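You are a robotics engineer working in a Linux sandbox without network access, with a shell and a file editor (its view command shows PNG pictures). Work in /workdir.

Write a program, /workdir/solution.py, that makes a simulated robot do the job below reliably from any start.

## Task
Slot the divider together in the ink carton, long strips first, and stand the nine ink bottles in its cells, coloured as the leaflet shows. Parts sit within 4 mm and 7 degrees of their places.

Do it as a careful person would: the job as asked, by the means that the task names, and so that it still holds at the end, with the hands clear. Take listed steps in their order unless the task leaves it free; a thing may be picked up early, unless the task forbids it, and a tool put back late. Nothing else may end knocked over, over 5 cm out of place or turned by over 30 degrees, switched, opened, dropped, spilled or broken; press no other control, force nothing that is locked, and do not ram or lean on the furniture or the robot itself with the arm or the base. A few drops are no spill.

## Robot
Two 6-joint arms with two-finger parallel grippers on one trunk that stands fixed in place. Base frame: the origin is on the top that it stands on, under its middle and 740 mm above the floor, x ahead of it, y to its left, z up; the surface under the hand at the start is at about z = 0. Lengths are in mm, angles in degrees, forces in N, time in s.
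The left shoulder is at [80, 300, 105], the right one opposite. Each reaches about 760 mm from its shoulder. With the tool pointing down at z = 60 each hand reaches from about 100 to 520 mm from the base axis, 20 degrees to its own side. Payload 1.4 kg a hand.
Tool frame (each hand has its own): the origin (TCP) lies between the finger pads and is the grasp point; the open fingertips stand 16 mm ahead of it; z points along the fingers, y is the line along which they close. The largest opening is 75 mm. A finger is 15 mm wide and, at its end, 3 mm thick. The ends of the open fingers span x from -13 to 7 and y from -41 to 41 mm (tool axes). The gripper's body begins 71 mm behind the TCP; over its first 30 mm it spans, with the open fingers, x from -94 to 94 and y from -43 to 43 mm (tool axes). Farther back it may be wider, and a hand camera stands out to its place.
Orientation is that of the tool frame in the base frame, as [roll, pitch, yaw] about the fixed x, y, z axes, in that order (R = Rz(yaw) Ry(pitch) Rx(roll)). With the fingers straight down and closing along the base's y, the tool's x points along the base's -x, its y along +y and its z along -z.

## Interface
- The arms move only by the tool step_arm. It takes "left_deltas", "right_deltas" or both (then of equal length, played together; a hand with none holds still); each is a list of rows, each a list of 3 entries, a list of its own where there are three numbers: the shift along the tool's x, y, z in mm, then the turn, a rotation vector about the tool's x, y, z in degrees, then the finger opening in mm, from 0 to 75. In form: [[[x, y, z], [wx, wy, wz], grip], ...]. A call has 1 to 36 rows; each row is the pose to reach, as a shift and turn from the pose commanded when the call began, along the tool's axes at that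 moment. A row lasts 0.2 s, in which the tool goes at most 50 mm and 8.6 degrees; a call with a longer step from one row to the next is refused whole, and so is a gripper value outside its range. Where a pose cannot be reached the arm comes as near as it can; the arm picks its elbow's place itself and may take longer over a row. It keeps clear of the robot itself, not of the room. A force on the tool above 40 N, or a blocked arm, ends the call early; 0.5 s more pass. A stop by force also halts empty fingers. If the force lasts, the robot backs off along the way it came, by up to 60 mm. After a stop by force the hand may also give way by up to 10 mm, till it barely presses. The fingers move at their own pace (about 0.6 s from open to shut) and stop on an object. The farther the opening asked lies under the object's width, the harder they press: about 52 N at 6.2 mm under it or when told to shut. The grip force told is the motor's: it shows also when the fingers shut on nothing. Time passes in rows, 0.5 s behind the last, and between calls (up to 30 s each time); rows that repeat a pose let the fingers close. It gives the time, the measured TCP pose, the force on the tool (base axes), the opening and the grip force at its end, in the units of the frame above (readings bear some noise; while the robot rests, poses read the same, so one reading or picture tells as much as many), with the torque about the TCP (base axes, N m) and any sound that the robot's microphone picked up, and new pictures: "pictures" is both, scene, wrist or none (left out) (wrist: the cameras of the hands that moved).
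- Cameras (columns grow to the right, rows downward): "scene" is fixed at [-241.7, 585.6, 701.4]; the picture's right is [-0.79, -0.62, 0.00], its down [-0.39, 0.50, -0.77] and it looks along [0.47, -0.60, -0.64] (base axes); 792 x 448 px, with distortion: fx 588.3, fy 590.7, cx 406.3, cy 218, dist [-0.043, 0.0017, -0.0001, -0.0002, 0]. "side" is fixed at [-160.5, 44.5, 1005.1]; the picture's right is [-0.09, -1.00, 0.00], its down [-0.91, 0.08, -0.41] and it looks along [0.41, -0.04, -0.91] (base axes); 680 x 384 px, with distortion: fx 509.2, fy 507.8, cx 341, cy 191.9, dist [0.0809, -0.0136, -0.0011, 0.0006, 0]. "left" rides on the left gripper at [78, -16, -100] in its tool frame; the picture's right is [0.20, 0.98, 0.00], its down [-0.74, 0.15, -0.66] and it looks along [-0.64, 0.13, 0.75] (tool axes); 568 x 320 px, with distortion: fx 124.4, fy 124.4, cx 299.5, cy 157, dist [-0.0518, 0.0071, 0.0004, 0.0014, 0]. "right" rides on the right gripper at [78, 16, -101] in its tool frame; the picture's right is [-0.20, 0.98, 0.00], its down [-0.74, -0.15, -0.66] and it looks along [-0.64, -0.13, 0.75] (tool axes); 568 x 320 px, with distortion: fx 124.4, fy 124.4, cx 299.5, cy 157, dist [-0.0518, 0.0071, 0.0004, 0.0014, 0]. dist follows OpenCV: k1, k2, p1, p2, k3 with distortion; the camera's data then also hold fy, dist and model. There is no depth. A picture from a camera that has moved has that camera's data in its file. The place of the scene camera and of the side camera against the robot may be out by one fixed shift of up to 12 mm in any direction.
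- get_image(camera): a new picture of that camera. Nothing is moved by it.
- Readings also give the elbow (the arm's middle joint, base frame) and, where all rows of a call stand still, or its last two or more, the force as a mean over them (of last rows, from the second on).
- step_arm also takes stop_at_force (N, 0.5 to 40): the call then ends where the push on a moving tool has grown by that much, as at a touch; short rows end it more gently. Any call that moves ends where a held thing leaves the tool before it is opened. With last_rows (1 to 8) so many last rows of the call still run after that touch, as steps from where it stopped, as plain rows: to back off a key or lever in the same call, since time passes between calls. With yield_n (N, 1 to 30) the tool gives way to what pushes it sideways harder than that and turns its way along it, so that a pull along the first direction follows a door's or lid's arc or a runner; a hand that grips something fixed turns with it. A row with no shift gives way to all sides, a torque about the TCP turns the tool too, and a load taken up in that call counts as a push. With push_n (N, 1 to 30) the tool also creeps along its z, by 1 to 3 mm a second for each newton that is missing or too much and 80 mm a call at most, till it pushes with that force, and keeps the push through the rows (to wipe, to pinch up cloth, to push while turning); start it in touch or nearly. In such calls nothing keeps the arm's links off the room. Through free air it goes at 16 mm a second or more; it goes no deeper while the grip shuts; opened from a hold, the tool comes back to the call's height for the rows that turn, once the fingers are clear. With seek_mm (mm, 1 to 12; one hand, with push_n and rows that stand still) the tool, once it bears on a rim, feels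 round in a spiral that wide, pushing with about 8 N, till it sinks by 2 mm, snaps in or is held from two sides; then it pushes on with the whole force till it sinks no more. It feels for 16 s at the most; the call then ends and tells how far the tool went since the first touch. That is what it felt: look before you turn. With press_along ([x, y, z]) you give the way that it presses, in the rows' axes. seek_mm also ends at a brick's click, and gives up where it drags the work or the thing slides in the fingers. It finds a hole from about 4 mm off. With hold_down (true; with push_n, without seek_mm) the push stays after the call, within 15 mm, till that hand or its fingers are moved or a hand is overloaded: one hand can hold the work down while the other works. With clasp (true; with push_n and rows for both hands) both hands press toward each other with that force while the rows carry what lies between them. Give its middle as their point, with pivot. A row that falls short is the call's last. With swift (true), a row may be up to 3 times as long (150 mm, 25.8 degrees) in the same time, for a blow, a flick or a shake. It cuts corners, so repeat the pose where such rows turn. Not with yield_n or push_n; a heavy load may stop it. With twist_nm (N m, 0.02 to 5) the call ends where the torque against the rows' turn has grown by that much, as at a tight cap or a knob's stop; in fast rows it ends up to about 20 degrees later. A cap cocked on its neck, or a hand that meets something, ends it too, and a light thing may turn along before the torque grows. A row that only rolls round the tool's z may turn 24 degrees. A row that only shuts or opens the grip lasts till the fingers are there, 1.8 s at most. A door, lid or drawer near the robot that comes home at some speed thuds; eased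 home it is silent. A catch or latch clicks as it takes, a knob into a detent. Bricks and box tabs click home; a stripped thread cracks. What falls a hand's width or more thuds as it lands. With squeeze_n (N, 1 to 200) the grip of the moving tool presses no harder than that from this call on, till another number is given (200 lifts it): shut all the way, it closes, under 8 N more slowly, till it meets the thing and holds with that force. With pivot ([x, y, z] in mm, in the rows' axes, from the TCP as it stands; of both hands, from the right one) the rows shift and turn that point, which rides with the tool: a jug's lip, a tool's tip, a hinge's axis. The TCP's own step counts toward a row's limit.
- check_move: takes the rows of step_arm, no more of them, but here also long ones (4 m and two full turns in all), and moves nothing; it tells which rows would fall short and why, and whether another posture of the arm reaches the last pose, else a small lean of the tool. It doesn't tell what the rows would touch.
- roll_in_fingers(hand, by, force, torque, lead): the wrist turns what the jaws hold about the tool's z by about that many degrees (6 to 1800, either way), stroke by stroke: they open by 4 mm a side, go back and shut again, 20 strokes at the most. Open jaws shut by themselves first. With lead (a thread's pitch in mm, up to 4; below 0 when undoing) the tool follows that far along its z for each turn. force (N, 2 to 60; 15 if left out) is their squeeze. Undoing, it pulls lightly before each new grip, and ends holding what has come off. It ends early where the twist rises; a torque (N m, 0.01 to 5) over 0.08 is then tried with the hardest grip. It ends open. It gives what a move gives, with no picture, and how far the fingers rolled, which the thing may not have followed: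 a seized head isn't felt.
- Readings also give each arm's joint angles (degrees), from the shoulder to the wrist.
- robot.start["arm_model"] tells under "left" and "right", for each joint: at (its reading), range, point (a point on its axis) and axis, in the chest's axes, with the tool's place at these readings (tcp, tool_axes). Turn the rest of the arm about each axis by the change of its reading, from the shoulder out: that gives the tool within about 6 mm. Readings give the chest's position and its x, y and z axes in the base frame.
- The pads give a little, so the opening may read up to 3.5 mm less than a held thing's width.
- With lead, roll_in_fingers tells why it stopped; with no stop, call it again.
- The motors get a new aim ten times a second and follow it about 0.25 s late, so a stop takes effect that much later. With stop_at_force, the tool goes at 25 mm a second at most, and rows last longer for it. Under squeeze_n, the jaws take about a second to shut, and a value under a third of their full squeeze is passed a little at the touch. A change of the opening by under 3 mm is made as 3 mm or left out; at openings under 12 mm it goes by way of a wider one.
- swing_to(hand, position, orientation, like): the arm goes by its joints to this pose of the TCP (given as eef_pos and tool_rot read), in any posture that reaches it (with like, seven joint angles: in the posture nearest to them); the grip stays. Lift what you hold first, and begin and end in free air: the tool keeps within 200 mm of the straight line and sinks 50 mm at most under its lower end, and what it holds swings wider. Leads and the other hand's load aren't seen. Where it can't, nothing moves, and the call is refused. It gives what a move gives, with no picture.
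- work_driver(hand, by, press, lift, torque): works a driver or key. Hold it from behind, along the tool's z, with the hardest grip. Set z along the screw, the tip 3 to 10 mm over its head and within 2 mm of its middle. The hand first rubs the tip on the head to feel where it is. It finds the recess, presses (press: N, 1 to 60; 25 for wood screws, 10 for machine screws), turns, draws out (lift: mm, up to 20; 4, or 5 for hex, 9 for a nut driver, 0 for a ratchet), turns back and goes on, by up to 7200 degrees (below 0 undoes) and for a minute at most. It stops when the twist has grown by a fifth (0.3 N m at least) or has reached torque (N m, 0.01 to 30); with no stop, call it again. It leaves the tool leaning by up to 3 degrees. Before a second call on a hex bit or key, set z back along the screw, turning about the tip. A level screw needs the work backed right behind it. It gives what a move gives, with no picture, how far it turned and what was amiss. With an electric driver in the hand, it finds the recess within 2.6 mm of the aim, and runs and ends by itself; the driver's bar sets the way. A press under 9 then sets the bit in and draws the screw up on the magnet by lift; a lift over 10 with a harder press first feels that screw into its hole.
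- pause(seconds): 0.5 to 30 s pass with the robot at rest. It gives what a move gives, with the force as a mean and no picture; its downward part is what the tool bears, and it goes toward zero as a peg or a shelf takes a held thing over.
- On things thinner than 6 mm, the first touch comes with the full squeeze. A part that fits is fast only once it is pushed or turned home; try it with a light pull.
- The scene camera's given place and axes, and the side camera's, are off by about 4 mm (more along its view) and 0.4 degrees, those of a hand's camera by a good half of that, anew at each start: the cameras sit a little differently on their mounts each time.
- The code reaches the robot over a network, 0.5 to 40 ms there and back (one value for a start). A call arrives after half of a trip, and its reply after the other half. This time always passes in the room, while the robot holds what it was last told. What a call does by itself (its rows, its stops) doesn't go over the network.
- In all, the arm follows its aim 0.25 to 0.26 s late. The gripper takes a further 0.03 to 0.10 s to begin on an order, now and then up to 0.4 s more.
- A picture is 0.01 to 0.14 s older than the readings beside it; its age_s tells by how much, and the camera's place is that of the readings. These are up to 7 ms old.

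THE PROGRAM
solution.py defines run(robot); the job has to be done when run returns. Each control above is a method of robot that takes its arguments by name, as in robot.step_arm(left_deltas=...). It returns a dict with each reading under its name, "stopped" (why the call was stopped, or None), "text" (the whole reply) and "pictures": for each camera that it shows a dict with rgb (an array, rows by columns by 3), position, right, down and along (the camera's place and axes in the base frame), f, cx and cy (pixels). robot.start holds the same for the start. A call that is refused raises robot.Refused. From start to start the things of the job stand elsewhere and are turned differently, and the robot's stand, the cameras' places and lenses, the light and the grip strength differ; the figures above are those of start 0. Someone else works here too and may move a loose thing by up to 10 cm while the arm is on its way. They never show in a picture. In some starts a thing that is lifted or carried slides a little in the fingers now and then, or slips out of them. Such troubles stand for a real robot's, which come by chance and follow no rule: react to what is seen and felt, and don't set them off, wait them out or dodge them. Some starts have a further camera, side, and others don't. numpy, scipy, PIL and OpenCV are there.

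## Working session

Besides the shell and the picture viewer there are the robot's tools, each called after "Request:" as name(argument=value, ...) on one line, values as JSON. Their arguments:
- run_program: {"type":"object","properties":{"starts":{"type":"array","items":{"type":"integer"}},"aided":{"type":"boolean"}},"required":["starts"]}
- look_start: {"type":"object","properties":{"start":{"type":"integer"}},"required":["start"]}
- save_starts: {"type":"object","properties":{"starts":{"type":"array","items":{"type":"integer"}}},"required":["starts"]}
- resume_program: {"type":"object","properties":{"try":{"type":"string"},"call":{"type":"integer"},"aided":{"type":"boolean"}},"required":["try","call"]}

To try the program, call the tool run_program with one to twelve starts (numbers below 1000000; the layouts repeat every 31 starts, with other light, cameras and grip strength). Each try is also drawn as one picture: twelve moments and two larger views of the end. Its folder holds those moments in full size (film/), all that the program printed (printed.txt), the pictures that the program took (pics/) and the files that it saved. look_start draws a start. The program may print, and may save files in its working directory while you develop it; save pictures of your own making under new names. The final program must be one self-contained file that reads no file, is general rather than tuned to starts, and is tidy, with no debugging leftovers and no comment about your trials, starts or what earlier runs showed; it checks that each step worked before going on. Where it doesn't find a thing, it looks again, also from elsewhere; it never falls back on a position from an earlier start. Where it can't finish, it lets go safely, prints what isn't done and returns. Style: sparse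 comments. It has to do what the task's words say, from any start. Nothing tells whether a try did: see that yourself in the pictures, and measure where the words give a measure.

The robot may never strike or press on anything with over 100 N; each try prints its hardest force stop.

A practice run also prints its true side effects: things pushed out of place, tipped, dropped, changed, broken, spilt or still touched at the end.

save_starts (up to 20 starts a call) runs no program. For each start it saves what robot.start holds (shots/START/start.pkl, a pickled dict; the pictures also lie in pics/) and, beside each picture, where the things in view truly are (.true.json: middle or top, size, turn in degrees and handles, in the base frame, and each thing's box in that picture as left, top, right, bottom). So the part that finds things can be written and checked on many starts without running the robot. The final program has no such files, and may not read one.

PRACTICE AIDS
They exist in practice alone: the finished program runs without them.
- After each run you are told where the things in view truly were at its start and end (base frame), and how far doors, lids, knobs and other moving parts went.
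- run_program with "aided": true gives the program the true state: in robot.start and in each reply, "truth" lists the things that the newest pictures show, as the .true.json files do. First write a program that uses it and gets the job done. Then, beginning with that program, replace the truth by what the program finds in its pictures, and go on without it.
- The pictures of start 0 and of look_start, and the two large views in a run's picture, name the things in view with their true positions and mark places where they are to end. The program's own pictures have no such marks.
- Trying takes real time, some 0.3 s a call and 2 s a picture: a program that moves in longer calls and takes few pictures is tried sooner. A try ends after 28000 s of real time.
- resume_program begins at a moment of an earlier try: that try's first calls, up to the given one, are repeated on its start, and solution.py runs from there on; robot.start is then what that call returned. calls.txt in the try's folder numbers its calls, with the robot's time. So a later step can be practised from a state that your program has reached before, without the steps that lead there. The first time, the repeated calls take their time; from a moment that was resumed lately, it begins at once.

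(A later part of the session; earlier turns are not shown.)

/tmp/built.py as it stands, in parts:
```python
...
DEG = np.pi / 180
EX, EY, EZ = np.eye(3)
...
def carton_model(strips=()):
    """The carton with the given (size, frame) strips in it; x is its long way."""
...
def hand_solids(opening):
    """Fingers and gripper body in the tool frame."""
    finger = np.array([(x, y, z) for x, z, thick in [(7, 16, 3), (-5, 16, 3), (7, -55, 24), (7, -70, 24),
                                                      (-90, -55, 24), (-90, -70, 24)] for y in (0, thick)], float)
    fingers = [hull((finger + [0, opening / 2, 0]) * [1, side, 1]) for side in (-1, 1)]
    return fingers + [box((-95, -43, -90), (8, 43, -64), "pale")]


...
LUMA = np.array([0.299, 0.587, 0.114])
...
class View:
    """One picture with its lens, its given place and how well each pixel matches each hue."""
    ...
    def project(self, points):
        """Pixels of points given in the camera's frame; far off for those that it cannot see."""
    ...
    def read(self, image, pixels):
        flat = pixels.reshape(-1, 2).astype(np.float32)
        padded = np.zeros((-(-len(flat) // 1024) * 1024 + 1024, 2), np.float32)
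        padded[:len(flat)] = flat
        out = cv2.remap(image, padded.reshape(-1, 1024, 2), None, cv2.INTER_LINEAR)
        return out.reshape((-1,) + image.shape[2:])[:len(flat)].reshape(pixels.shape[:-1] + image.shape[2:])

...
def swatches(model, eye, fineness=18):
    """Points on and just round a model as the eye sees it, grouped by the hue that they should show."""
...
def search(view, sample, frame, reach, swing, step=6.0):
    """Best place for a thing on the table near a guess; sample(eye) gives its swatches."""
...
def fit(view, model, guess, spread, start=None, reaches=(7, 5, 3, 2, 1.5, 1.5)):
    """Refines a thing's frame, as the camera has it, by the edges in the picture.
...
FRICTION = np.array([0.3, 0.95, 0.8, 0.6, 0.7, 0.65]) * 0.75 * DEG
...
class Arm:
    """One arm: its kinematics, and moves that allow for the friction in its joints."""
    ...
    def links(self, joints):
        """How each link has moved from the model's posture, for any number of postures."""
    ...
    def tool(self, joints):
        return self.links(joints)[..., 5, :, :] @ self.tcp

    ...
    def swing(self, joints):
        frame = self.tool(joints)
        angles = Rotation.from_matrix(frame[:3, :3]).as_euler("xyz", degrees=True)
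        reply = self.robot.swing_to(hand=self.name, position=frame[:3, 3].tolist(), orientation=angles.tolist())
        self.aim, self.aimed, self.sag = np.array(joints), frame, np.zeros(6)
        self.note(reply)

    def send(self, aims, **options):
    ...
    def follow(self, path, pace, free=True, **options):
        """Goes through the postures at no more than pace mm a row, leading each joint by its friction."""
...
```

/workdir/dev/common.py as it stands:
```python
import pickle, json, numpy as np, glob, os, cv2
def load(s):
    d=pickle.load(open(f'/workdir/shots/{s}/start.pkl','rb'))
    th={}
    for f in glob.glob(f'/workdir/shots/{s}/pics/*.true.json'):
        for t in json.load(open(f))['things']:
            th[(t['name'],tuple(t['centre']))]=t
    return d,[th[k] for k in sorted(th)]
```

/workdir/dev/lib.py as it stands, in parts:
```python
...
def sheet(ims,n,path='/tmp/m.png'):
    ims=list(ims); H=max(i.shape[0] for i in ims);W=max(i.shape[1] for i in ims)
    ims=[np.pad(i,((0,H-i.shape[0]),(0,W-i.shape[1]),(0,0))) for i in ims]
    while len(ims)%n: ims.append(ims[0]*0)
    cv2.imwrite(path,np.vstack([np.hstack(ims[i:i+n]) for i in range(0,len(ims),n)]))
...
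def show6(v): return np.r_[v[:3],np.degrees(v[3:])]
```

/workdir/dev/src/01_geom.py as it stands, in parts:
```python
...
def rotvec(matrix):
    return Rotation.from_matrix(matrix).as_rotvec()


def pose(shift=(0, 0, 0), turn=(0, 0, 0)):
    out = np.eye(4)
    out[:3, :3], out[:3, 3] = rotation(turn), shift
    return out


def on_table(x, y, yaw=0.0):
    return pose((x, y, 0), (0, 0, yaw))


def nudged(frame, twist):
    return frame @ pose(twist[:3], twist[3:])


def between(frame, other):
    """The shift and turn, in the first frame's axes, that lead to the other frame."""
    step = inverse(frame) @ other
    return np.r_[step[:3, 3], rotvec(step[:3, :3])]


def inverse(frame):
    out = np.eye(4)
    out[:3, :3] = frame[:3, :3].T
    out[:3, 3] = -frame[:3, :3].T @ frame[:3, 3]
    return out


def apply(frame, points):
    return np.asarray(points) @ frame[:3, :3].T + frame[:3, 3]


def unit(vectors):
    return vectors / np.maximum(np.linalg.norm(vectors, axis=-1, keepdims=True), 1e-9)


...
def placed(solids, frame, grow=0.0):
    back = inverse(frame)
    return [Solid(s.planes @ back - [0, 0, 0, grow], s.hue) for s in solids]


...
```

Request:
run_program(starts=[1,9,14,2,23,13], aided=true)

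```text
start 1: the program ran to its end; ended at 168 s after 113 calls; force stops 0; side effects: none; picture: runs/009_start1/film.png
truly, at the start (base frame, mm): ink carton middle [290.0, -3.0, 25.0], turned 27.0 degrees; long divider strip middle [197.0, 271.0, 33.0], turned -119.0 degrees; short divider strip middle [274.0, 228.0, 33.0], turned -119.0 degrees; long divider strip middle [236.0, 250.0, 33.0], turned -119.0 degrees; short divider strip middle [312.0, 206.0, 33.0], turned -119.0 degrees; red ink bottle middle [85.0, -171.0, 40.0], turned -158.0 degrees; green ink bottle middle [168.0, -167.0, 40.0], turned 152.0 degrees; blue ink bottle middle [264.0, -213.0, 40.0], turned 127.0 degrees; green ink bottle middle [390.0, -146.0, 40.0], turned -114.0 degrees; yellow ink bottle middle [439.0, -315.0, 40.0], turned 65.0 degrees; green ink bottle middle [91.0, 23.0, 40.0], turned 9.0 degrees; blue ink bottle middle [158.0, -391.0, 40.0], turned -130.0 degrees; green ink bottle middle [305.0, -289.0, 40.0], turned 11.0 degrees; red ink bottle middle [-45.0, -131.0, 40.0], turned -11.0 degrees; red plug middle [303.0, 352.0, 7.0], turned -90.0 degrees; strip stand middle [255.0, 239.0, 11.0], turned -119.0 degrees
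truly, at the end (base frame, mm): ink carton middle [290.0, -3.0, 25.0], turned 27.0 degrees; long divider strip middle [197.0, 271.0, 33.0], turned -119.0 degrees; short divider strip middle [274.0, 228.0, 33.0], turned -119.0 degrees; long divider strip middle [236.0, 250.0, 33.0], turned -119.0 degrees; short divider strip middle [312.0, 206.0, 33.0], turned -119.0 degrees; red ink bottle middle [85.0, -171.0, 40.0], turned -158.0 degrees; green ink bottle middle [168.0, -167.0, 40.0], turned 152.0 degrees; blue ink bottle middle [264.0, -213.0, 40.0], turned 127.0 degrees; green ink bottle middle [390.0, -146.0, 40.0], turned -114.0 degrees; yellow ink bottle middle [439.0, -315.0, 40.0], turned 65.0 degrees; green ink bottle middle [91.0, 23.0, 40.0], turned 9.0 degrees; blue ink bottle middle [158.0, -391.0, 40.0], turned -130.0 degrees; green ink bottle middle [305.0, -289.0, 40.0], turned 11.0 degrees; red ink bottle middle [-45.0, -131.0, 40.0], turned -11.0 degrees; strip stand middle [255.0, 239.0, 11.0], turned -119.0 degrees; red plug middle [303.0, 352.0, 7.0], turned -90.0 degrees
{'name': 'ink carton', 'centre': [290.0, -3.0, 25.0], 'size': [163.0, 145.0, 50.0], 'yaw': 27.0, 'tilt': 0, 'foot_top_z': [0.0, 50.0]}
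left 14
[[1.32 1.01 4.14 0.56 0.49 0.59]
 [0.75 0.73 0.66 0.19 0.24 0.43]
 [0.93 0.45 0.71 0.14 0.15 0.28]
 [0.49 0.51 1.27 0.11 0.1  0.2 ]
 [0.9  0.49 1.29 0.14 0.23 0.15]] [ 0.16 -0.21  0.7  -0.85  0.52  0.43]
right 14
[[1.09 0.99 3.24 0.67 0.43 0.41]
 [1.07 0.95 1.03 0.24 0.29 0.5 ]
 [0.67 0.38 1.08 0.11 0.16 0.16]
 [0.52 0.61 0.54 0.14 0.08 0.17]
 [0.51 0.68 1.01 0.2  0.06 0.07]] [-0.19  0.44 -0.72  0.33 -0.51 -0.66]

start 9: the program ran to its end; ended at 174 s after 113 calls; force stops 0; side effects: none; picture: runs/009_start9/film.png
truly, at the start (base frame, mm): ink carton middle [258.0, 50.0, 25.0], turned -90.0 degrees; long divider strip middle [208.0, 292.0, 33.0], turned -98.0 degrees; short divider strip middle [295.0, 279.0, 33.0], turned -98.0 degrees; long divider strip middle [252.0, 285.0, 33.0], turned -98.0 degrees; short divider strip middle [339.0, 272.0, 33.0], turned -98.0 degrees; red ink bottle middle [386.0, 54.0, 40.0], turned 22.0 degrees; green ink bottle middle [134.0, 117.0, 40.0], turned 136.0 degrees; blue ink bottle middle [326.0, -214.0, 40.0], turned -87.0 degrees; green ink bottle middle [408.0, -86.0, 40.0], turned -77.0 degrees; yellow ink bottle middle [449.0, -271.0, 40.0], turned 10.0 degrees; green ink bottle middle [115.0, -45.0, 40.0], turned 164.0 degrees; blue ink bottle middle [215.0, -170.0, 40.0], turned -119.0 degrees; green ink bottle middle [281.0, -81.0, 40.0], turned -7.0 degrees; red ink bottle middle [228.0, -265.0, 40.0], turned 18.0 degrees; strip stand middle [273.0, 282.0, 11.0], turned -98.0 degrees; red plug middle [303.0, 402.0, 7.0], turned -90.0 degrees
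truly, at the end (base frame, mm): ink carton middle [258.0, 50.0, 25.0], turned -90.0 degrees; long divider strip middle [208.0, 292.0, 33.0], turned -98.0 degrees; short divider strip middle [295.0, 279.0, 33.0], turned -98.0 degrees; long divider strip middle [252.0, 285.0, 33.0], turned -98.0 degrees; short divider strip middle [339.0, 272.0, 33.0], turned -98.0 degrees; red ink bottle middle [386.0, 54.0, 40.0], turned 22.0 degrees; green ink bottle middle [134.0, 117.0, 40.0], turned 136.0 degrees; blue ink bottle middle [326.0, -214.0, 40.0], turned -87.0 degrees; green ink bottle middle [408.0, -86.0, 40.0], turned -77.0 degrees; yellow ink bottle middle [449.0, -271.0, 40.0], turned 10.0 degrees; green ink bottle middle [115.0, -45.0, 40.0], turned 164.0 degrees; blue ink bottle middle [215.0, -170.0, 40.0], turned -119.0 degrees; green ink bottle middle [281.0, -81.0, 40.0], turned -7.0 degrees; red ink bottle middle [228.0, -265.0, 40.0], turned 18.0 degrees; strip stand middle [273.0, 282.0, 11.0], turned -98.0 degrees; red plug middle [303.0, 402.0, 7.0], turned -90.0 degrees
{'name': 'ink carton', 'centre': [258.0, 50.0, 25.0], 'size': [163.0, 145.0, 50.0], 'yaw': -90.0, 'tilt': 0, 'foot_top_z': [0.0, 50.0]}
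left 14
[[1.84 1.23 0.88 0.4  0.57 0.6 ]
 [0.32 0.67 0.46 0.12 0.15 0.42]
 [0.52 0.85 0.2  0.16 0.29 0.38]
 [0.45 0.77 0.6  0.1  0.19 0.17]
 [0.58 0.54 0.54 0.16 0.14 0.15]] [ 0.09 -0.13  0.01 -0.43  0.64 -0.66]
right 14
[[2.8  0.95 3.99 0.68 1.05 0.47]
 [1.14 0.86 1.83 0.35 0.48 0.41]
 [2.06 0.72 1.44 0.11 0.61 0.26]
 [1.02 0.57 1.77 0.25 0.31 0.18]
 [0.53 0.78 1.31 0.16 0.09 0.15]] [ 0.12  0.33 -0.33  0.29  0.24  0.57]

start 14: the program ran to its end; ended at 166 s after 116 calls; force stops 0; side effects: none; picture: runs/009_start14/film.png
truly, at the start (base frame, mm): ink carton middle [244.0, -81.0, 25.0], turned -79.0 degrees; long divider strip middle [210.0, 148.0, 33.0], turned -86.0 degrees; short divider strip middle [298.0, 154.0, 33.0], turned -86.0 degrees; long divider strip middle [254.0, 151.0, 33.0], turned -86.0 degrees; short divider strip middle [342.0, 157.0, 33.0], turned -86.0 degrees; red ink bottle middle [402.0, -389.0, 40.0], turned -120.0 degrees; green ink bottle middle [255.0, -237.0, 40.0], turned -96.0 degrees; blue ink bottle middle [329.0, -374.0, 40.0], turned 32.0 degrees; green ink bottle middle [397.0, -95.0, 40.0], turned -11.0 degrees; yellow ink bottle middle [406.0, -305.0, 40.0], turned -124.0 degrees; green ink bottle middle [112.0, -126.0, 40.0], turned 168.0 degrees; blue ink bottle middle [63.0, 83.0, 40.0], turned -26.0 degrees; green ink bottle middle [388.0, -200.0, 40.0], turned -118.0 degrees; red ink bottle middle [93.0, -2.0, 40.0], turned -24.0 degrees; red plug middle [303.0, 302.0, 7.0], turned -90.0 degrees; red plug middle [303.0, 388.0, 7.0], turned -90.0 degrees
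truly, at the end (base frame, mm): ink carton middle [244.0, -81.0, 25.0], turned -79.0 degrees; long divider strip middle [210.0, 148.0, 33.0], turned -86.0 degrees; short divider strip middle [298.0, 154.0, 33.0], turned -86.0 degrees; long divider strip middle [254.0, 151.0, 33.0], turned -86.0 degrees; short divider strip middle [342.0, 157.0, 33.0], turned -86.0 degrees; red ink bottle middle [402.0, -389.0, 40.0], turned -120.0 degrees; green ink bottle middle [255.0, -237.0, 40.0], turned -96.0 degrees; blue ink bottle middle [329.0, -374.0, 40.0], turned 32.0 degrees; green ink bottle middle [397.0, -95.0, 40.0], turned -11.0 degrees; yellow ink bottle middle [406.0, -305.0, 40.0], turned -124.0 degrees; green ink bottle middle [112.0, -126.0, 40.0], turned 168.0 degrees; blue ink bottle middle [63.0, 83.0, 40.0], turned -26.0 degrees; green ink bottle middle [388.0, -200.0, 40.0], turned -118.0 degrees; red ink bottle middle [93.0, -2.0, 40.0], turned -24.0 degrees; red plug middle [303.0, 302.0, 7.0], turned -90.0 degrees; red lead middle [191.0, 345.0, 3.0]
{'name': 'ink carton', 'centre': [244.0, -81.0, 25.0], 'size': [163.0, 145.0, 50.0], 'yaw': -79.0, 'tilt': 0, 'foot_top_z': [0.0, 50.0]}
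left 14
[[2.3  2.59 4.   0.45 0.9  0.65]
 [1.63 1.56 1.8  0.15 0.46 0.38]
 [0.97 0.67 1.29 0.07 0.36 0.36]
 [1.21 1.1  1.74 0.33 0.33 0.22]
 [1.62 0.27 2.21 0.19 0.35 0.21]] [ 0.16 -0.55 -0.02 -0.32  0.64  0.71]
right 14
[[2.78 3.26 1.44 0.4  0.31 0.65]
 [1.34 1.03 1.08 0.24 0.27 0.42]
 [0.88 1.38 0.55 0.29 0.2  0.37]
 [0.31 0.54 0.53 0.19 0.15 0.25]
 [0.26 0.82 0.62 0.14 0.14 0.12]] [ 0.25  0.5  -1.18  0.63  0.49  1.12]

start 2: the program ran to its end; ended at 82 s after 59 calls; force stops 0; side effects: none; picture: runs/009_start2/film.png
truly, at the start (base frame, mm): ink carton middle [372.0, -244.0, 25.0], turned -83.0 degrees; long divider strip middle [201.0, -78.0, 33.0], turned -62.0 degrees; short divider strip middle [279.0, -37.0, 33.0], turned -62.0 degrees; long divider strip middle [240.0, -57.0, 33.0], turned -62.0 degrees; short divider strip middle [318.0, -16.0, 33.0], turned -62.0 degrees; red ink bottle middle [494.0, -250.0, 40.0], turned 89.0 degrees; green ink bottle middle [309.0, -390.0, 40.0], turned -170.0 degrees; blue ink bottle middle [348.0, -584.0, 40.0], turned 56.0 degrees; green ink bottle middle [396.0, -399.0, 40.0], turned 33.0 degrees; yellow ink bottle middle [505.0, -579.0, 40.0], turned 147.0 degrees; green ink bottle middle [62.0, -505.0, 40.0], turned 4.0 degrees; blue ink bottle middle [194.0, -346.0, 40.0], turned -123.0 degrees; green ink bottle middle [429.0, -512.0, 40.0], turned -36.0 degrees; red ink bottle middle [332.0, -507.0, 40.0], turned 102.0 degrees; blue plug middle [404.0, 252.0, 7.0], turned -90.0 degrees; blue plug middle [404.0, 338.0, 7.0], turned -90.0 degrees
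truly, at the end (base frame, mm): ink carton middle [372.0, -244.0, 25.0], turned -83.0 degrees; long divider strip middle [201.0, -78.0, 33.0], turned -62.0 degrees; short divider strip middle [279.0, -37.0, 33.0], turned -62.0 degrees; long divider strip middle [240.0, -57.0, 33.0], turned -62.0 degrees; short divider strip middle [318.0, -16.0, 33.0], turned -62.0 degrees; red ink bottle middle [494.0, -250.0, 40.0], turned 89.0 degrees; green ink bottle middle [309.0, -390.0, 40.0], turned -170.0 degrees; blue ink bottle middle [348.0, -584.0, 40.0], turned 56.0 degrees; green ink bottle middle [396.0, -399.0, 40.0], turned 33.0 degrees; yellow ink bottle middle [505.0, -579.0, 40.0], turned 147.0 degrees; green ink bottle middle [62.0, -505.0, 40.0], turned 4.0 degrees; blue ink bottle middle [194.0, -346.0, 40.0], turned -123.0 degrees; green ink bottle middle [429.0, -512.0, 40.0], turned -36.0 degrees; red ink bottle middle [332.0, -507.0, 40.0], turned 102.0 degrees; blue lead middle [291.0, 295.0, 3.0]; blue plug middle [404.0, 338.0, 7.0], turned -90.0 degrees
{'name': 'ink carton', 'centre': [372.0, -244.0, 25.0], 'size': [163.0, 145.0, 50.0], 'yaw': -83.0, 'tilt': 0, 'foot_top_z': [0.0, 50.0]}
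left 0
right 14
[[1.88 2.53 2.   0.3  0.33 0.45]
 [0.69 1.06 0.48 0.18 0.1  0.38]
 [0.42 0.84 0.85 0.16 0.08 0.26]
 [0.68 0.61 0.91 0.15 0.07 0.16]
 [0.65 0.71 0.67 0.16 0.09 0.11]] [-0.02 -0.01  0.13 -0.52  0.16 -0.6 ]

start 23: the program ran to its end; ended at 177 s after 116 calls; force stops 0; side effects: none; picture: runs/009_start23/film.png
truly, at the start (base frame, mm): ink carton middle [221.0, -38.0, 25.0], turned 176.0 degrees; long divider strip middle [250.0, 255.0, 33.0], turned -123.0 degrees; short divider strip middle [324.0, 206.0, 33.0], turned -123.0 degrees; long divider strip middle [287.0, 230.0, 33.0], turned -123.0 degrees; short divider strip middle [361.0, 182.0, 33.0], turned -123.0 degrees; red ink bottle middle [228.0, -307.0, 40.0], turned 48.0 degrees; green ink bottle middle [107.0, 100.0, 40.0], turned -111.0 degrees; blue ink bottle middle [-25.0, -122.0, 40.0], turned 65.0 degrees; green ink bottle middle [390.0, -79.0, 40.0], turned -144.0 degrees; yellow ink bottle middle [385.0, -225.0, 40.0], turned -112.0 degrees; green ink bottle middle [158.0, -168.0, 40.0], turned 162.0 degrees; blue ink bottle middle [377.0, 36.0, 40.0], turned -77.0 degrees; green ink bottle middle [290.0, -221.0, 40.0], turned 25.0 degrees; red ink bottle middle [90.0, -83.0, 40.0], turned 49.0 degrees; strip stand middle [305.0, 218.0, 11.0], turned -123.0 degrees; red plug middle [303.0, 402.0, 7.0], turned -90.0 degrees
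truly, at the end (base frame, mm): ink carton middle [221.0, -38.0, 25.0], turned 176.0 degrees; long divider strip middle [250.0, 255.0, 33.0], turned -123.0 degrees; short divider strip middle [324.0, 206.0, 33.0], turned -123.0 degrees; long divider strip middle [287.0, 230.0, 33.0], turned -123.0 degrees; short divider strip middle [361.0, 182.0, 33.0], turned -123.0 degrees; red ink bottle middle [228.0, -307.0, 40.0], turned 48.0 degrees; green ink bottle middle [107.0, 100.0, 40.0], turned -111.0 degrees; blue ink bottle middle [-25.0, -122.0, 40.0], turned 65.0 degrees; green ink bottle middle [390.0, -79.0, 40.0], turned -144.0 degrees; yellow ink bottle middle [385.0, -225.0, 40.0], turned -112.0 degrees; green ink bottle middle [158.0, -168.0, 40.0], turned 162.0 degrees; blue ink bottle middle [377.0, 36.0, 40.0], turned -77.0 degrees; green ink bottle middle [290.0, -221.0, 40.0], turned 25.0 degrees; red ink bottle middle [90.0, -83.0, 40.0], turned 49.0 degrees; strip stand middle [305.0, 218.0, 11.0], turned -123.0 degrees; red plug middle [303.0, 402.0, 7.0], turned -90.0 degrees
{'name': 'ink carton', 'centre': [221.0, -38.0, 25.0], 'size': [163.0, 145.0, 50.0], 'yaw': 176.0, 'tilt': 0, 'foot_top_z': [0.0, 50.0]}
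left 14
[[2.23 1.9  3.43 0.47 0.6  0.71]
 [0.91 0.74 1.14 0.18 0.2  0.38]
 [1.02 0.67 0.65 0.08 0.17 0.33]
 [1.2  0.58 0.45 0.09 0.21 0.25]
 [0.4  0.57 0.42 0.12 0.11 0.14]] [-0.17  0.67 -0.78  0.51 -0.18 -0.25]
right 14
[[2.03 1.81 1.91 0.54 0.35 0.59]
 [1.17 1.07 1.4  0.28 0.24 0.37]
 [1.36 0.6  1.03 0.27 0.17 0.3 ]
 [0.76 0.55 0.83 0.22 0.12 0.19]
 [0.95 0.89 1.1  0.2  0.12 0.18]] [-0.04  0.02  0.24  0.23 -0.22 -0.51]

start 13: the program ran to its end; ended at 67 s after 56 calls; force stops 0; side effects: none; picture: runs/009_start13/film.png
truly, at the start (base frame, mm): ink carton middle [408.0, -355.0, 25.0], turned 83.0 degrees; long divider strip middle [240.0, 3.0, 33.0], turned -106.0 degrees; short divider strip middle [325.0, -22.0, 33.0], turned -106.0 degrees; long divider strip middle [283.0, -10.0, 33.0], turned -106.0 degrees; short divider strip middle [367.0, -34.0, 33.0], turned -106.0 degrees; red ink bottle middle [622.0, -580.0, 40.0], turned 1.0 degrees; green ink bottle middle [209.0, -332.0, 40.0], turned -64.0 degrees; blue ink bottle middle [128.0, -428.0, 40.0], turned -137.0 degrees; green ink bottle middle [510.0, -137.0, 40.0], turned 142.0 degrees; yellow ink bottle middle [508.0, -616.0, 40.0], turned 92.0 degrees; green ink bottle middle [211.0, -230.0, 40.0], turned -179.0 degrees; blue ink bottle middle [219.0, -148.0, 40.0], turned -46.0 degrees; green ink bottle middle [409.0, -186.0, 40.0], turned 64.0 degrees; red ink bottle middle [209.0, -476.0, 40.0], turned 145.0 degrees; blue plug middle [404.0, 252.0, 7.0], turned -90.0 degrees; blue plug middle [404.0, 338.0, 7.0], turned -90.0 degrees
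truly, at the end (base frame, mm): ink carton middle [408.0, -355.0, 25.0], turned 83.0 degrees; long divider strip middle [240.0, 3.0, 33.0], turned -106.0 degrees; short divider strip middle [325.0, -22.0, 33.0], turned -106.0 degrees; long divider strip middle [283.0, -10.0, 33.0], turned -106.0 degrees; short divider strip middle [367.0, -34.0, 33.0], turned -106.0 degrees; red ink bottle middle [622.0, -580.0, 40.0], turned 1.0 degrees; green ink bottle middle [209.0, -332.0, 40.0], turned -64.0 degrees; blue ink bottle middle [128.0, -428.0, 40.0], turned -137.0 degrees; green ink bottle middle [510.0, -137.0, 40.0], turned 142.0 degrees; yellow ink bottle middle [508.0, -616.0, 40.0], turned 92.0 degrees; green ink bottle middle [211.0, -230.0, 40.0], turned -179.0 degrees; blue ink bottle middle [219.0, -148.0, 40.0], turned -46.0 degrees; green ink bottle middle [409.0, -186.0, 40.0], turned 64.0 degrees; red ink bottle middle [209.0, -476.0, 40.0], turned 145.0 degrees; blue lead middle [291.0, 295.0, 3.0]; blue plug middle [404.0, 338.0, 7.0], turned -90.0 degrees
{'name': 'ink carton', 'centre': [408.0, -355.0, 25.0], 'size': [163.0, 145.0, 50.0], 'yaw': 83.0, 'tilt': 0, 'foot_top_z': [0.0, 50.0]}
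left 0
right 14
[[1.58 2.1  2.4  0.49 0.79 0.85]
 [1.75 1.36 1.26 0.31 0.31 0.55]
 [1.24 0.37 0.89 0.15 0.36 0.47]
 [0.68 0.24 0.74 0.11 0.21 0.16]
 [0.6  0.92 0.87 0.16 0.19 0.2 ]] [-0.2   0.27 -0.41  0.65 -0.1  -0.34]
```

```bash
cd /workdir/dev; cat > z.py <<'E'
from lib import *
import pickle,types,time
M=carton_model(); OUT={}
for s in (1,9,14,2,23,13):
    start,T,LOG=pickle.load(open(f'../runs/009_start{s}/log.pkl','rb')); c=T['ink carton']; W=on_table(*c['centre'][:2],c['yaw']*DEG)
    for h in ('left','right'):
        a=Arm(types.SimpleNamespace(start=start),h); D=[]
        for n,q,aim,op,pic in LOG:
            if n!=h: continue
            v=View(pic); v.in_front=placed(hand_solids(op),inverse(a.mount),3.0)
            G,sc=search(v,lambda e:swatches(M,e),W,36,10*DEG)
            f=fit(v,M,inverse(v.frame)@G,np.diag([15,15,10,.1,.1,.1])**2)
            D.append((q,aim,f,sc,v.frame))
        if not D: continue
        OUT[s,h]=(W,D,start)
        print(s,h,'score',np.array([d[3] for d in D]),'\n  sup',np.array([d[2].support for d in D]))
        E=np.array([show6(between(d[4]@inverse(a.mount),W@inverse(d[2].frame)@inverse(a.mount))) for d in D]); print('  err',np.median(E,0),E.std(0))
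pickle.dump({k:(W,[(d[0],d[1],tuple(d[2]),d[3],d[4]) for d in D],st) for k,(W,D,st) in OUT.items()},open('D.pkl','wb'))
E
python3 z.py
```

```text
1 left score [0.72 0.77 0.86 0.85 0.82 0.74 0.84 0.81 0.78 0.74 0.78 0.76 0.83 0.8 ] 
  sup [1. 1. 1. 1. 1. 1. 1. 1. 1. 1. 1. 1. 1. 1.]
  err [ 8.28  3.78  1.25  0.52  2.03 -0.2 ] [2.29 3.44 0.85 0.92 1.35 0.6 ]
1 right score [0.78 0.83 0.88 0.84 0.76 0.77 0.86 0.89 0.81 0.85 0.86 0.83 0.9  0.79] 
  sup [1.   0.99 1.   1.   0.94 1.   0.98 1.   1.   1.   1.   0.99 0.99 0.95]
  err [-5.15  0.86  3.37  0.35 -0.7  -0.31] [5.28 2.53 1.93 1.31 0.79 0.48]
9 left score [0.74 0.8  0.8  0.8  0.82 0.84 0.82 0.67 0.75 0.82 0.71 0.75 0.83 0.78] 
  sup [0.95 0.97 0.98 0.97 0.96 0.98 0.98 0.95 0.9  0.97 0.7  0.99 0.95 0.98]
  err [ 4.26 -9.22 -4.96  1.48 -1.63 -2.52] [9.87 5.54 4.03 3.26 1.7  1.03]
9 right score [0.72 0.86 0.73 0.8  0.82 0.79 0.76 0.82 0.83 0.81 0.84 0.82 0.79 0.8 ] 
  sup [0.93 0.98 0.96 1.   0.99 0.98 0.98 0.98 0.99 0.99 0.98 0.98 0.97 0.99]
  err [ 6.1   2.14  1.93 -1.76  1.35  2.58] [2.86 4.23 1.64 1.26 1.27 0.52]
14 left score [0.86 0.83 0.86 0.7  0.81 0.73 0.78 0.78 0.79 0.76 0.86 0.78 0.83 0.74] 
  sup [1.   1.   1.   1.   0.99 1.   1.   1.   0.99 1.   1.   0.97 1.   0.98]
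  err [ -5.33 -13.74  -2.27  -1.57  -3.78   0.24] [9.21 6.91 5.25 2.18 1.89 0.96]
14 right score [0.75 0.83 0.81 0.82 0.83 0.86 0.82 0.73 0.78 0.88 0.82 0.84 0.77 0.82] 
  sup [0.95 1.   1.   1.   1.   1.   1.   0.99 1.   0.99 1.   0.98 0.96 1.  ]
  err [-2.16  0.32  2.94  0.09 -1.15 -2.29] [2.7  2.83 1.49 1.54 1.8  0.3 ]
2 right score [0.84 0.77 0.84 0.84 0.86 0.82 0.83 0.84 0.83 0.71 0.79 0.81 0.82 0.82] 
  sup [0.96 0.99 0.99 0.99 1.   0.97 0.98 0.99 0.98 0.92 1.   0.99 1.   0.99]
  err [ 5.22 -1.48 -4.32  0.04 -0.57 -1.02] [0.91 0.91 0.49 0.39 0.34 0.19]
23 left score [0.71 0.82 0.83 0.86 0.7  0.84 0.73 0.79 0.8  0.73 0.84 0.85 0.78 0.86] 
  sup [1.   1.   1.   1.   1.   0.96 0.98 0.99 1.   1.   1.   0.99 0.99 0.98]
  err [ 2.61 -3.4   1.45 -0.87 -1.44 -1.21] [2.01 1.24 1.21 0.85 0.91 0.29]
23 right score [0.73 0.78 0.81 0.83 0.87 0.79 0.76 0.79 0.82 0.8  0.8  0.77 0.79 0.8 ] 
  sup [1.   0.98 0.99 1.   1.   0.99 0.99 0.99 0.99 1.   1.   0.99 1.   0.99]
  err [-1.26  4.5   0.28  0.78 -0.8  -2.01] [5.36 4.99 1.98 1.95 2.31 0.34]
13 right score [0.88 0.69 0.85 0.85 0.89 0.85 0.85 0.82 0.79 0.76 0.79 0.82 0.75 0.84] 
  sup [1.   1.   1.   1.   0.99 1.   1.   1.   1.   1.   1.   1.   1.   1.  ]
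  err [-1.72 -0.24 -3.97 -1.76 -2.43  1.35] [1.27 1.29 2.19 0.92 1.09 0.54]
```

```bash
cd /workdir/dev; cat > z.py <<'E'
from lib import *
import pickle,types,time
from scipy.optimize import least_squares
OUT=pickle.load(open('D.pkl','rb'))
for (s,h),(W,D,start) in OUT.items():
    a=Arm(types.SimpleNamespace(start=start),h)
    Q=np.array([d[0] for d in D]); A=np.array([d[1] for d in D]); F=[d[2][0] for d in D]; S=np.clip((A-Q)/FRICTION,-1,1)
    L=a.links(Q); T=a.tool(Q); ax=(L[...,:3,:3]@a.axes[...,None])[...,0]; pt=(L[...,:3,:3]@a.points[...,None])[...,0]+L[...,:3,3]
    com=T[:,:3,3]-100*T[:,:3,2]-20*T[:,:3,0]; G=np.sum(np.cross(com[:,None]-pt,-EZ)*ax,-1)/100; G-=G.mean(0)
    def res(x,use):
        dq=x[:6]+use[1]*S*x[15:21]+use[2]*G*x[21:27]; X=nudged(a.mount,x[6:12]*use[0]); W2=W@on_table(*x[12:15])
        r=np.array([between(inverse(t@X)@W2,f) for t,f in zip(a.tool(Q+dq),F)])
        return r
    out=[]
    for use in ((0,0,0),(1,0,0),(1,1,0),(1,1,1)):
        sg=np.r_[[.1]*6,2,2,2,.005,.005,.005,.4,.4,.006,[.005]*6,[.01]*6]
        r=least_squares(lambda x:np.r_[(res(x,use)/[.4,.4,.4,.004,.004,.002]).ravel(),x/sg],np.zeros(27),x_scale=sg); x=r.x
        out.append(show6(res(x,use).std(0)))
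    print(s,h,*out); print('    dq',np.degrees(x[:6]),'X',show6(x[6:12]),'slack',np.degrees(x[15:21]),'flex',np.degrees(x[21:27]))
E
python3 z.py
```

```text
1 left [3.5  1.39 0.62 0.3  0.22 0.3 ] [0.98 0.74 0.44 0.22 0.19 0.31] [0.62 0.4  0.37 0.16 0.16 0.22] [0.58 0.34 0.31 0.14 0.15 0.22]
    dq [-0.96 -0.1   1.13  0.27 -1.88  0.27] X [-0.31 -1.04 -3.94  0.06  0.25  0.26] slack [-0.17  0.01 -0.01 -0.08 -0.14 -0.19] flex [-0.    0.2  -0.18  0.46  0.97 -0.01]
1 right [1.33 2.76 0.71 0.3  0.38 0.3 ] [0.69 0.74 0.55 0.21 0.22 0.29] [0.29 0.58 0.46 0.2  0.22 0.13] [0.23 0.57 0.41 0.2  0.23 0.13]
    dq [ 0.76 -1.16  2.47 -3.03 -0.31 -0.71] X [-2.21  3.03  1.49 -0.2  -0.06  0.09] slack [-0.11  0.04  0.04 -0.05 -0.15 -0.26] flex [ 0.    0.17 -0.12 -0.12  0.29 -0.04]
9 left [5.43 1.57 1.28 0.48 0.37 0.18] [5.08 0.87 1.41 0.13 0.22 0.19] [4.14 1.38 1.29 0.32 0.46 0.21] [3.66 1.61 0.62 0.31 0.55 0.21]
    dq [ 2.02 -3.18  4.1  -5.16  0.61  3.26] X [-1.97  2.5  -4.2   0.19  0.29  0.36] slack [-0.11  0.08 -0.04  0.43  0.38 -0.05] flex [ 0.    1.04 -0.06  2.5  -0.09 -0.09]
9 right [0.85 1.15 0.67 0.16 0.19 0.27] [0.74 1.01 0.58 0.13 0.19 0.27] [0.33 0.44 0.58 0.11 0.19 0.15] [0.31 0.41 0.39 0.13 0.2  0.15]
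    dq [-1.03  0.19  1.2   0.49 -1.75  1.99] X [ 0.17  1.76 -1.83 -0.18  0.08  0.07] slack [-0.23 -0.03  0.06 -0.02 -0.13 -0.04] flex [ 0.    0.25 -0.41  0.34  0.38 -0.04]
14 left [0.67 1.29 1.16 0.19 0.14 0.19] [0.49 1.01 0.95 0.16 0.11 0.18] [0.41 0.68 0.82 0.16 0.11 0.17] [0.36 0.66 0.48 0.1  0.18 0.16]
    dq [ 2.74 -0.69  1.19 -3.54  2.59 -0.15] X [ 1.59  0.58 -2.09 -0.29  0.1   0.  ] slack [-0.15 -0.06 -0.03 -0.03 -0.07 -0.07] flex [-0.    0.5  -0.06 -0.07  0.78 -0.04]
14 right [2.07 0.99 0.51 0.2  0.16 0.21] [0.67 0.65 0.33 0.16 0.15 0.2 ] [0.43 0.34 0.29 0.14 0.14 0.1 ] [0.41 0.34 0.25 0.15 0.13 0.1 ]
    dq [ 1.75 -0.32  0.89 -1.56  2.31 -1.76] X [-0.18  1.38  2.01  0.    0.1   0.1 ] slack [-0.19 -0.06 -0.07 -0.06 -0.09 -0.14] flex [ 0.    0.15 -0.02 -0.   -0.11 -0.01]
2 right [3.74 2.57 0.71 0.34 0.22 0.18] [0.59 0.54 0.29 0.19 0.14 0.17] [0.28 0.5  0.29 0.18 0.11 0.06] [0.25 0.24 0.19 0.17 0.12 0.06]
    dq [ 0.28 -0.39  0.    0.11  0.48 -1.13] X [-1.77 -2.74 -4.95 -0.13  0.14  0.2 ] slack [-0.17 -0.05 -0.01 -0.03 -0.11 -0.1 ] flex [-0.    0.22  0.02  0.54  0.34  0.  ]
23 left [1.84 0.72 0.68 0.15 0.19 0.18] [0.71 0.59 0.48 0.14 0.15 0.19] [0.42 0.33 0.46 0.12 0.15 0.14] [0.43 0.22 0.31 0.12 0.15 0.13]
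    dq [ 0.9  -0.5   1.15 -1.63  1.09  1.12] X [ 1.33 -1.82 -1.54 -0.23  0.16  0.07] slack [-0.14 -0.02 -0.05 -0.03 -0.05 -0.1 ] flex [-0.    0.22  0.27  0.11  0.35 -0.01]
23 right [2.64 2.12 0.83 0.3  0.25 0.21] [0.5  0.6  0.49 0.25 0.19 0.22] [0.41 0.28 0.49 0.21 0.16 0.14] [0.35 0.34 0.37 0.21 0.15 0.14]
    dq [ 2.47 -0.19  0.66 -1.93  2.87 -1.13] X [ 0.36 -1.56 -3.82 -0.05 -0.03 -0.06] slack [-0.13  0.01  0.06 -0.06 -0.07 -0.11] flex [-0.    0.26 -0.37  0.11  0.22  0.03]
13 right [1.1  1.04 1.23 0.12 0.22 0.2 ] [0.84 0.44 1.27 0.16 0.14 0.22] [0.54 0.39 1.26 0.18 0.1  0.12] [0.54 0.32 0.31 0.19 0.14 0.1 ]
    dq [-0.28 -2.41  2.79 -3.15  0.18  1.11] X [-0.03  1.5  -3.4  -0.18  0.38  0.33] slack [-0.12 -0.01 -0.01 -0.05 -0.13 -0.14] flex [-0.    0.72 -1.09  1.19  1.12  0.03]
```

```bash
cd /workdir/dev; cat > z.py <<'E'
from lib import *
from common import load
import types,os
S=sorted(int(x) for x in os.listdir('../shots'))
ims=[]
for h in ('left','right'):
    P=[];X=[]
    for s in S:
        d,t=load(s); a=Arm(types.SimpleNamespace(start=d),h); v=View(d['pictures'][h]); P.append(v.rgb/np.exp(v.level)); X.append(a.mount)
    X0=X[0].copy(); X0[:3,3]=np.mean([x[:3,3] for x in X],0); X0[:3,:3]=Rotation.from_matrix([x[:3,:3] for x in X]).mean().as_matrix()
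    for im in (np.median(P,0),P[5]):
        im=np.clip(im[120:230,200:400,::-1]*150,0,255).astype(np.uint8); im=cv2.resize(im,None,fx=4,fy=4,interpolation=cv2.INTER_CUBIC)
        for side in (-1,1):
            for pts,c in (([(7,3,16),(7,6,0),(7,9,-15),(7,16,-35),(7,24,-55)],(0,255,255)),([(7,0,16),(7,0,-55)],(0,255,0)),([(-5,0,16),(-18,0,0),(-31,0,-15),(-53,0,-35),(-90,0,-50)],(0,0,255))):
                u=v.project(apply(inverse(X0),(np.array(pts)+[0,37.5,0])*[1,side,1]))
                for p in u: cv2.circle(im,(int((p[0]-200+.5)*4*16),int((p[1]-120+.5)*4*16)),24,c,-1,cv2.LINE_AA,4)
        ims.append(im)
sheet(ims,2)
E
python3 z.py
```

```text
(no output)
```

View /tmp/m.png

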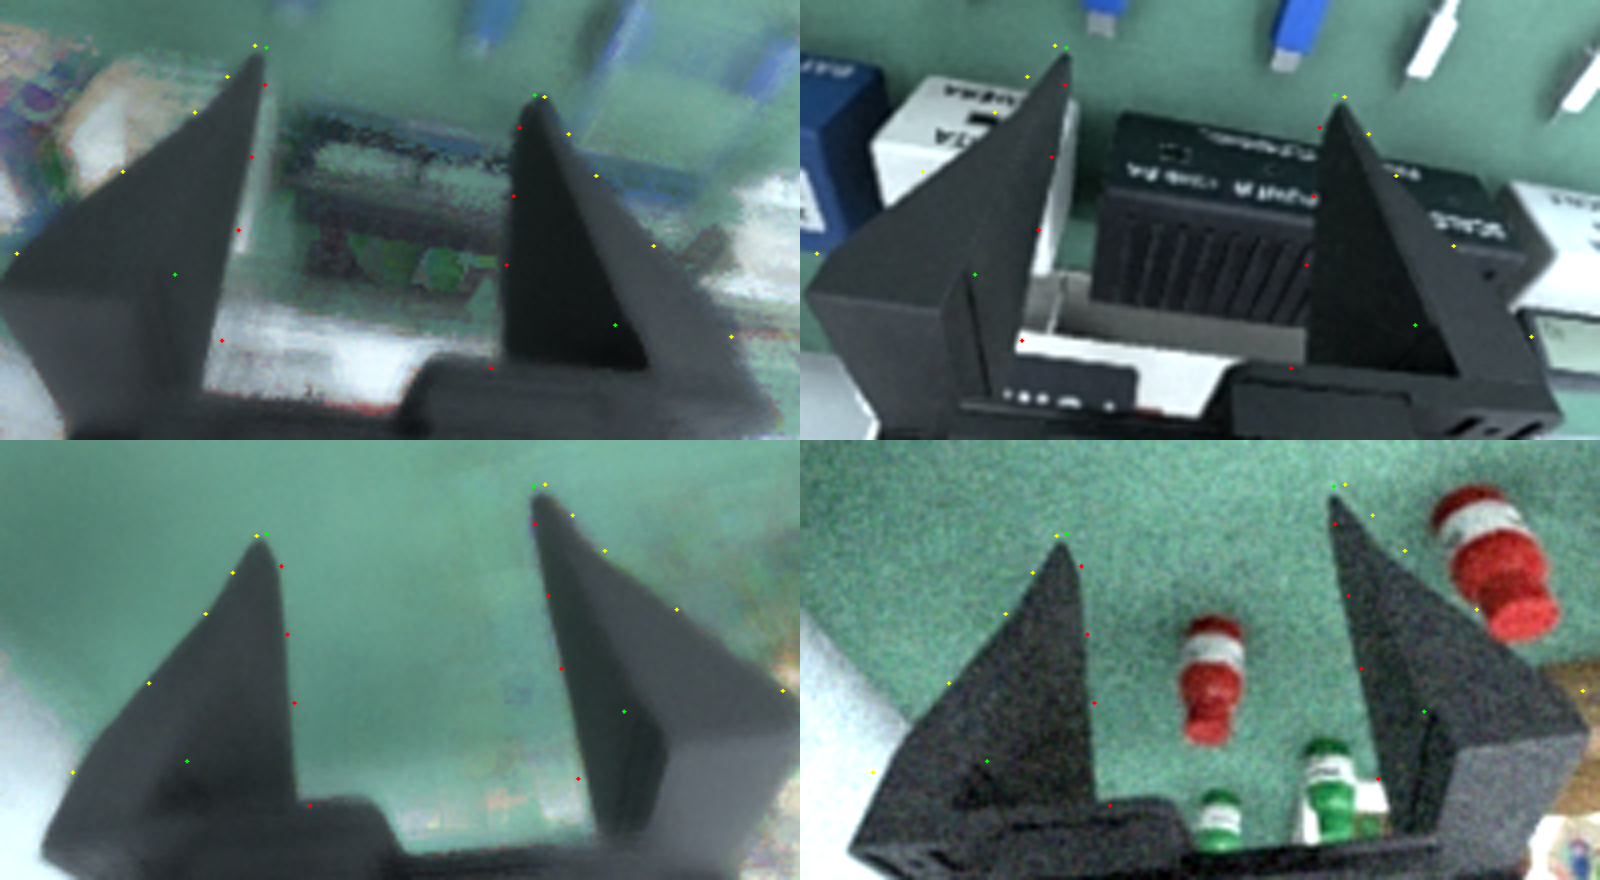

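```bash
cd /workdir/dev; cat > z.py <<'E'
from lib import *
from common import load
import types,os
from scipy.optimize import least_squares
S=sorted(int(x) for x in os.listdir('../shots'))
V={};X={};X0={}
for h in ('left','right'):
    V[h]=[];X[h]=[]
    for s in S:
        d,t=load(s); a=Arm(types.SimpleNamespace(start=d),h); V[h].append(View(d['pictures'][h])); X[h].append(a.mount)
    x0=np.eye(4); x0[:3,3]=np.mean([x[:3,3] for x in X[h]],0); x0[:3,:3]=Rotation.from_matrix([x[:3,:3] for x in X[h]]).mean().as_matrix(); X0[h]=x0
def lines(g):
    # outer edge and flare edge
    P=[];T=[];N=[]
    for side in (-1,1):
        for a,b,sg in (((g[0],g[1],13),(g[0],g[2],-12),1),((g[0],g[3],-18),(g[0],g[4],-45),1),((-8,g[5],13),(-60,g[6],-40),-1)):
            a,b=((np.array(p)+[0,37.5,0])*[1,side,1] for p in (a,b))
            for t in np.linspace(0,1,10): P.append(a+t*(b-a));T.append(unit(b-a));N.append(sg*side)
    return np.array(P),np.array(T),np.array(N)
def meas(v,x,g,reach):
    P,T,N=lines(g); I=inverse(x); u=v.project(apply(I,P)); t=unit(v.project(apply(I,P+T))-u); n=t[:,::-1]*[-1,1]; n*=np.sign(n[:,:1])*N[:,None]
    st=np.arange(-reach-2,reach+2.01,.25); pr=v.read(v.rgb,u[:,None,None]+st[:,None,None]*n[:,None,None]+np.linspace(-2,2,5)[:,None]*t[:,None,None]).mean(2)@LUMA/np.exp(v.level)
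    r=np.zeros_like(pr); r[:,4:-4]=pr[:,8:]-pr[:,:-8]; r[:,abs(st)>reach]=0; i=r.argmax(1); k=np.arange(len(u)); 
    l,m,rr=r[k,i-2],r[k,i],r[k,np.minimum(i+2,len(st)-1)]; o=st[i]+.25*(l-rr)/np.minimum(l+rr-2*m,-1e-6)
    return u+o[:,None]*n,n,(m>.1)&(abs(st[i])<reach-.3)
def res(v,x,g,m): return (((v.project(apply(inverse(x),lines(g)[0]))-m[0])*m[1]).sum(1))[m[2]]
g=np.array([7,2.5,7,9,20,0,2.]); D={h:np.zeros((len(S),3)) for h in V}
for reach in (4,2.5,2):
    M={h:[meas(v,pose(d)@X0[h],g,reach) for v,d in zip(V[h],D[h])] for h in V}
    g=least_squares(lambda g:np.concatenate([res(v,pose(d)@X0[h],g,m) for h in V for v,d,m in zip(V[h],D[h]-D[h].mean(0),M[h])]),g,loss='cauchy',f_scale=.7).x
    for h in V:
        R=[least_squares(lambda d:np.r_[res(v,pose(d)@X0[h],g,m),d/5],np.zeros(3),loss='cauchy',f_scale=.4) for v,m in zip(V[h],M[h])]
        D[h]=np.array([r.x for r in R]); print(h,g,D[h].mean(0),D[h].std(0),np.median([np.median(abs(r.fun)) for r in R]))
for h in V:
    G=np.array([x[:3,3]-X0[h][:3,3] for x in X[h]]); print(h,'given sd',G.std(0),'corr',[np.corrcoef(G[:,k],D[h][:,k])[0,1].round(2) for k in range(3)], np.degrees(np.std([rotvec(x[:3,:3]@X0[h][:3,:3].T) for x in X[h]],0)))
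    for s in (1,9,14,2,23,13): i=S.index(s); print(s,D[h][i],G[i])
E
python3 z.py
```

```text
left [ 9.04  0.83  5.32  6.88 18.1   0.01  3.36] [ 0.25  0.44 -0.39] [1.97 1.16 2.35] 0.19499427918487877
right [ 9.04  0.83  5.32  6.88 18.1   0.01  3.36] [ 0.42  0.41 -0.77] [1.99 1.4  2.17] 0.1654466311633973
left [ 8.35  1.15  5.83  7.56 18.85  0.    3.26] [ 0.15  0.42 -0.1 ] [2.03 1.19 2.39] 0.17442481396842902
right [ 8.35  1.15  5.83  7.56 18.85  0.    3.26] [-0.03  0.46  0.29] [1.97 1.35 2.15] 0.1720099521369889
left [ 8.29  1.21  5.85  7.61 18.9   0.01  3.26] [ 0.13  0.41 -0.08] [2.03 1.19 2.35] 0.16469449107371897
right [ 8.29  1.21  5.85  7.61 18.9   0.01  3.26] [-0.05  0.47  0.3 ] [1.98 1.35 2.16] 0.1721697231581022
left given sd [1.29 1.4  0.14] corr [np.float64(0.16), np.float64(0.07), np.float64(-0.13)] [0.05 0.05 0.06]
1 [ 1.84  2.12 -1.42] [-0.84  1.68 -0.22]
9 [-1.82  0.24  1.68] [-1.46  0.36  0.09]
14 [-0.82  1.33 -0.77] [-1.13 -1.12  0.01]
2 [-1.15 -0.68 -0.44] [-0.83  1.64  0.2 ]
23 [0.8  0.49 0.77] [-0.78 -1.74 -0.07]
13 [-1.18  0.17  1.59] [0.05 2.09 0.18]
right given sd [0.46 0.42 0.18] corr [np.float64(0.05), np.float64(-0.01), np.float64(0.19)] [0.06 0.05 0.06]
1 [-2.69 -2.91  3.66] [-0.48  0.23  0.34]
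9 [-1.31 -0.17 -0.99] [-0.57 -0.25 -0.04]
14 [-2.08 -0.96  2.84] [ 0.01 -0.57  0.21]
2 [ 3.57 -0.4  -2.73] [-0.61  0.39 -0.05]
23 [3.4  0.5  0.29] [ 0.28 -0.54  0.21]
13 [-0.23  1.31 -1.19] [-0.63  0.36 -0.17]
```

```bash
cd /workdir/dev; cat > ../solution.py <<'E'
import sys; sys.path.insert(0,'/workdir/dev')
from lib import *
import pickle
def run(robot):
    rng=np.random.default_rng(0); LOG={}
    for h in ('left','right'):
        a=Arm(robot,h); q=a.joints.copy(); q[1]-=15*DEG; q[3]-=5*DEG; a.swing(q); a.grip=30
        q0=np.radians([10,5,95,60,90,10]); a.follow([q0],30); L=[]
        a.send(np.array([q0-1.5*DEG]*2)); L.append((a.aim,a.joints))
        for d in list(np.arange(-1.5,1.51,.2))+[1.5]*3+list(np.arange(1.5,-1.51,-.2)):
            a.send(np.array([q0+d*DEG])); L.append((a.aim,a.joints))
        for k in range(40):
            a.send(np.array([q0+rng.uniform(-1.6,1.6,6)*DEG])); L.append((a.aim,a.joints))
        LOG[h]=np.degrees(np.array(L)-q0)
    pickle.dump(LOG,open('log.pkl','wb'))
E
```

```text
(no output)
```

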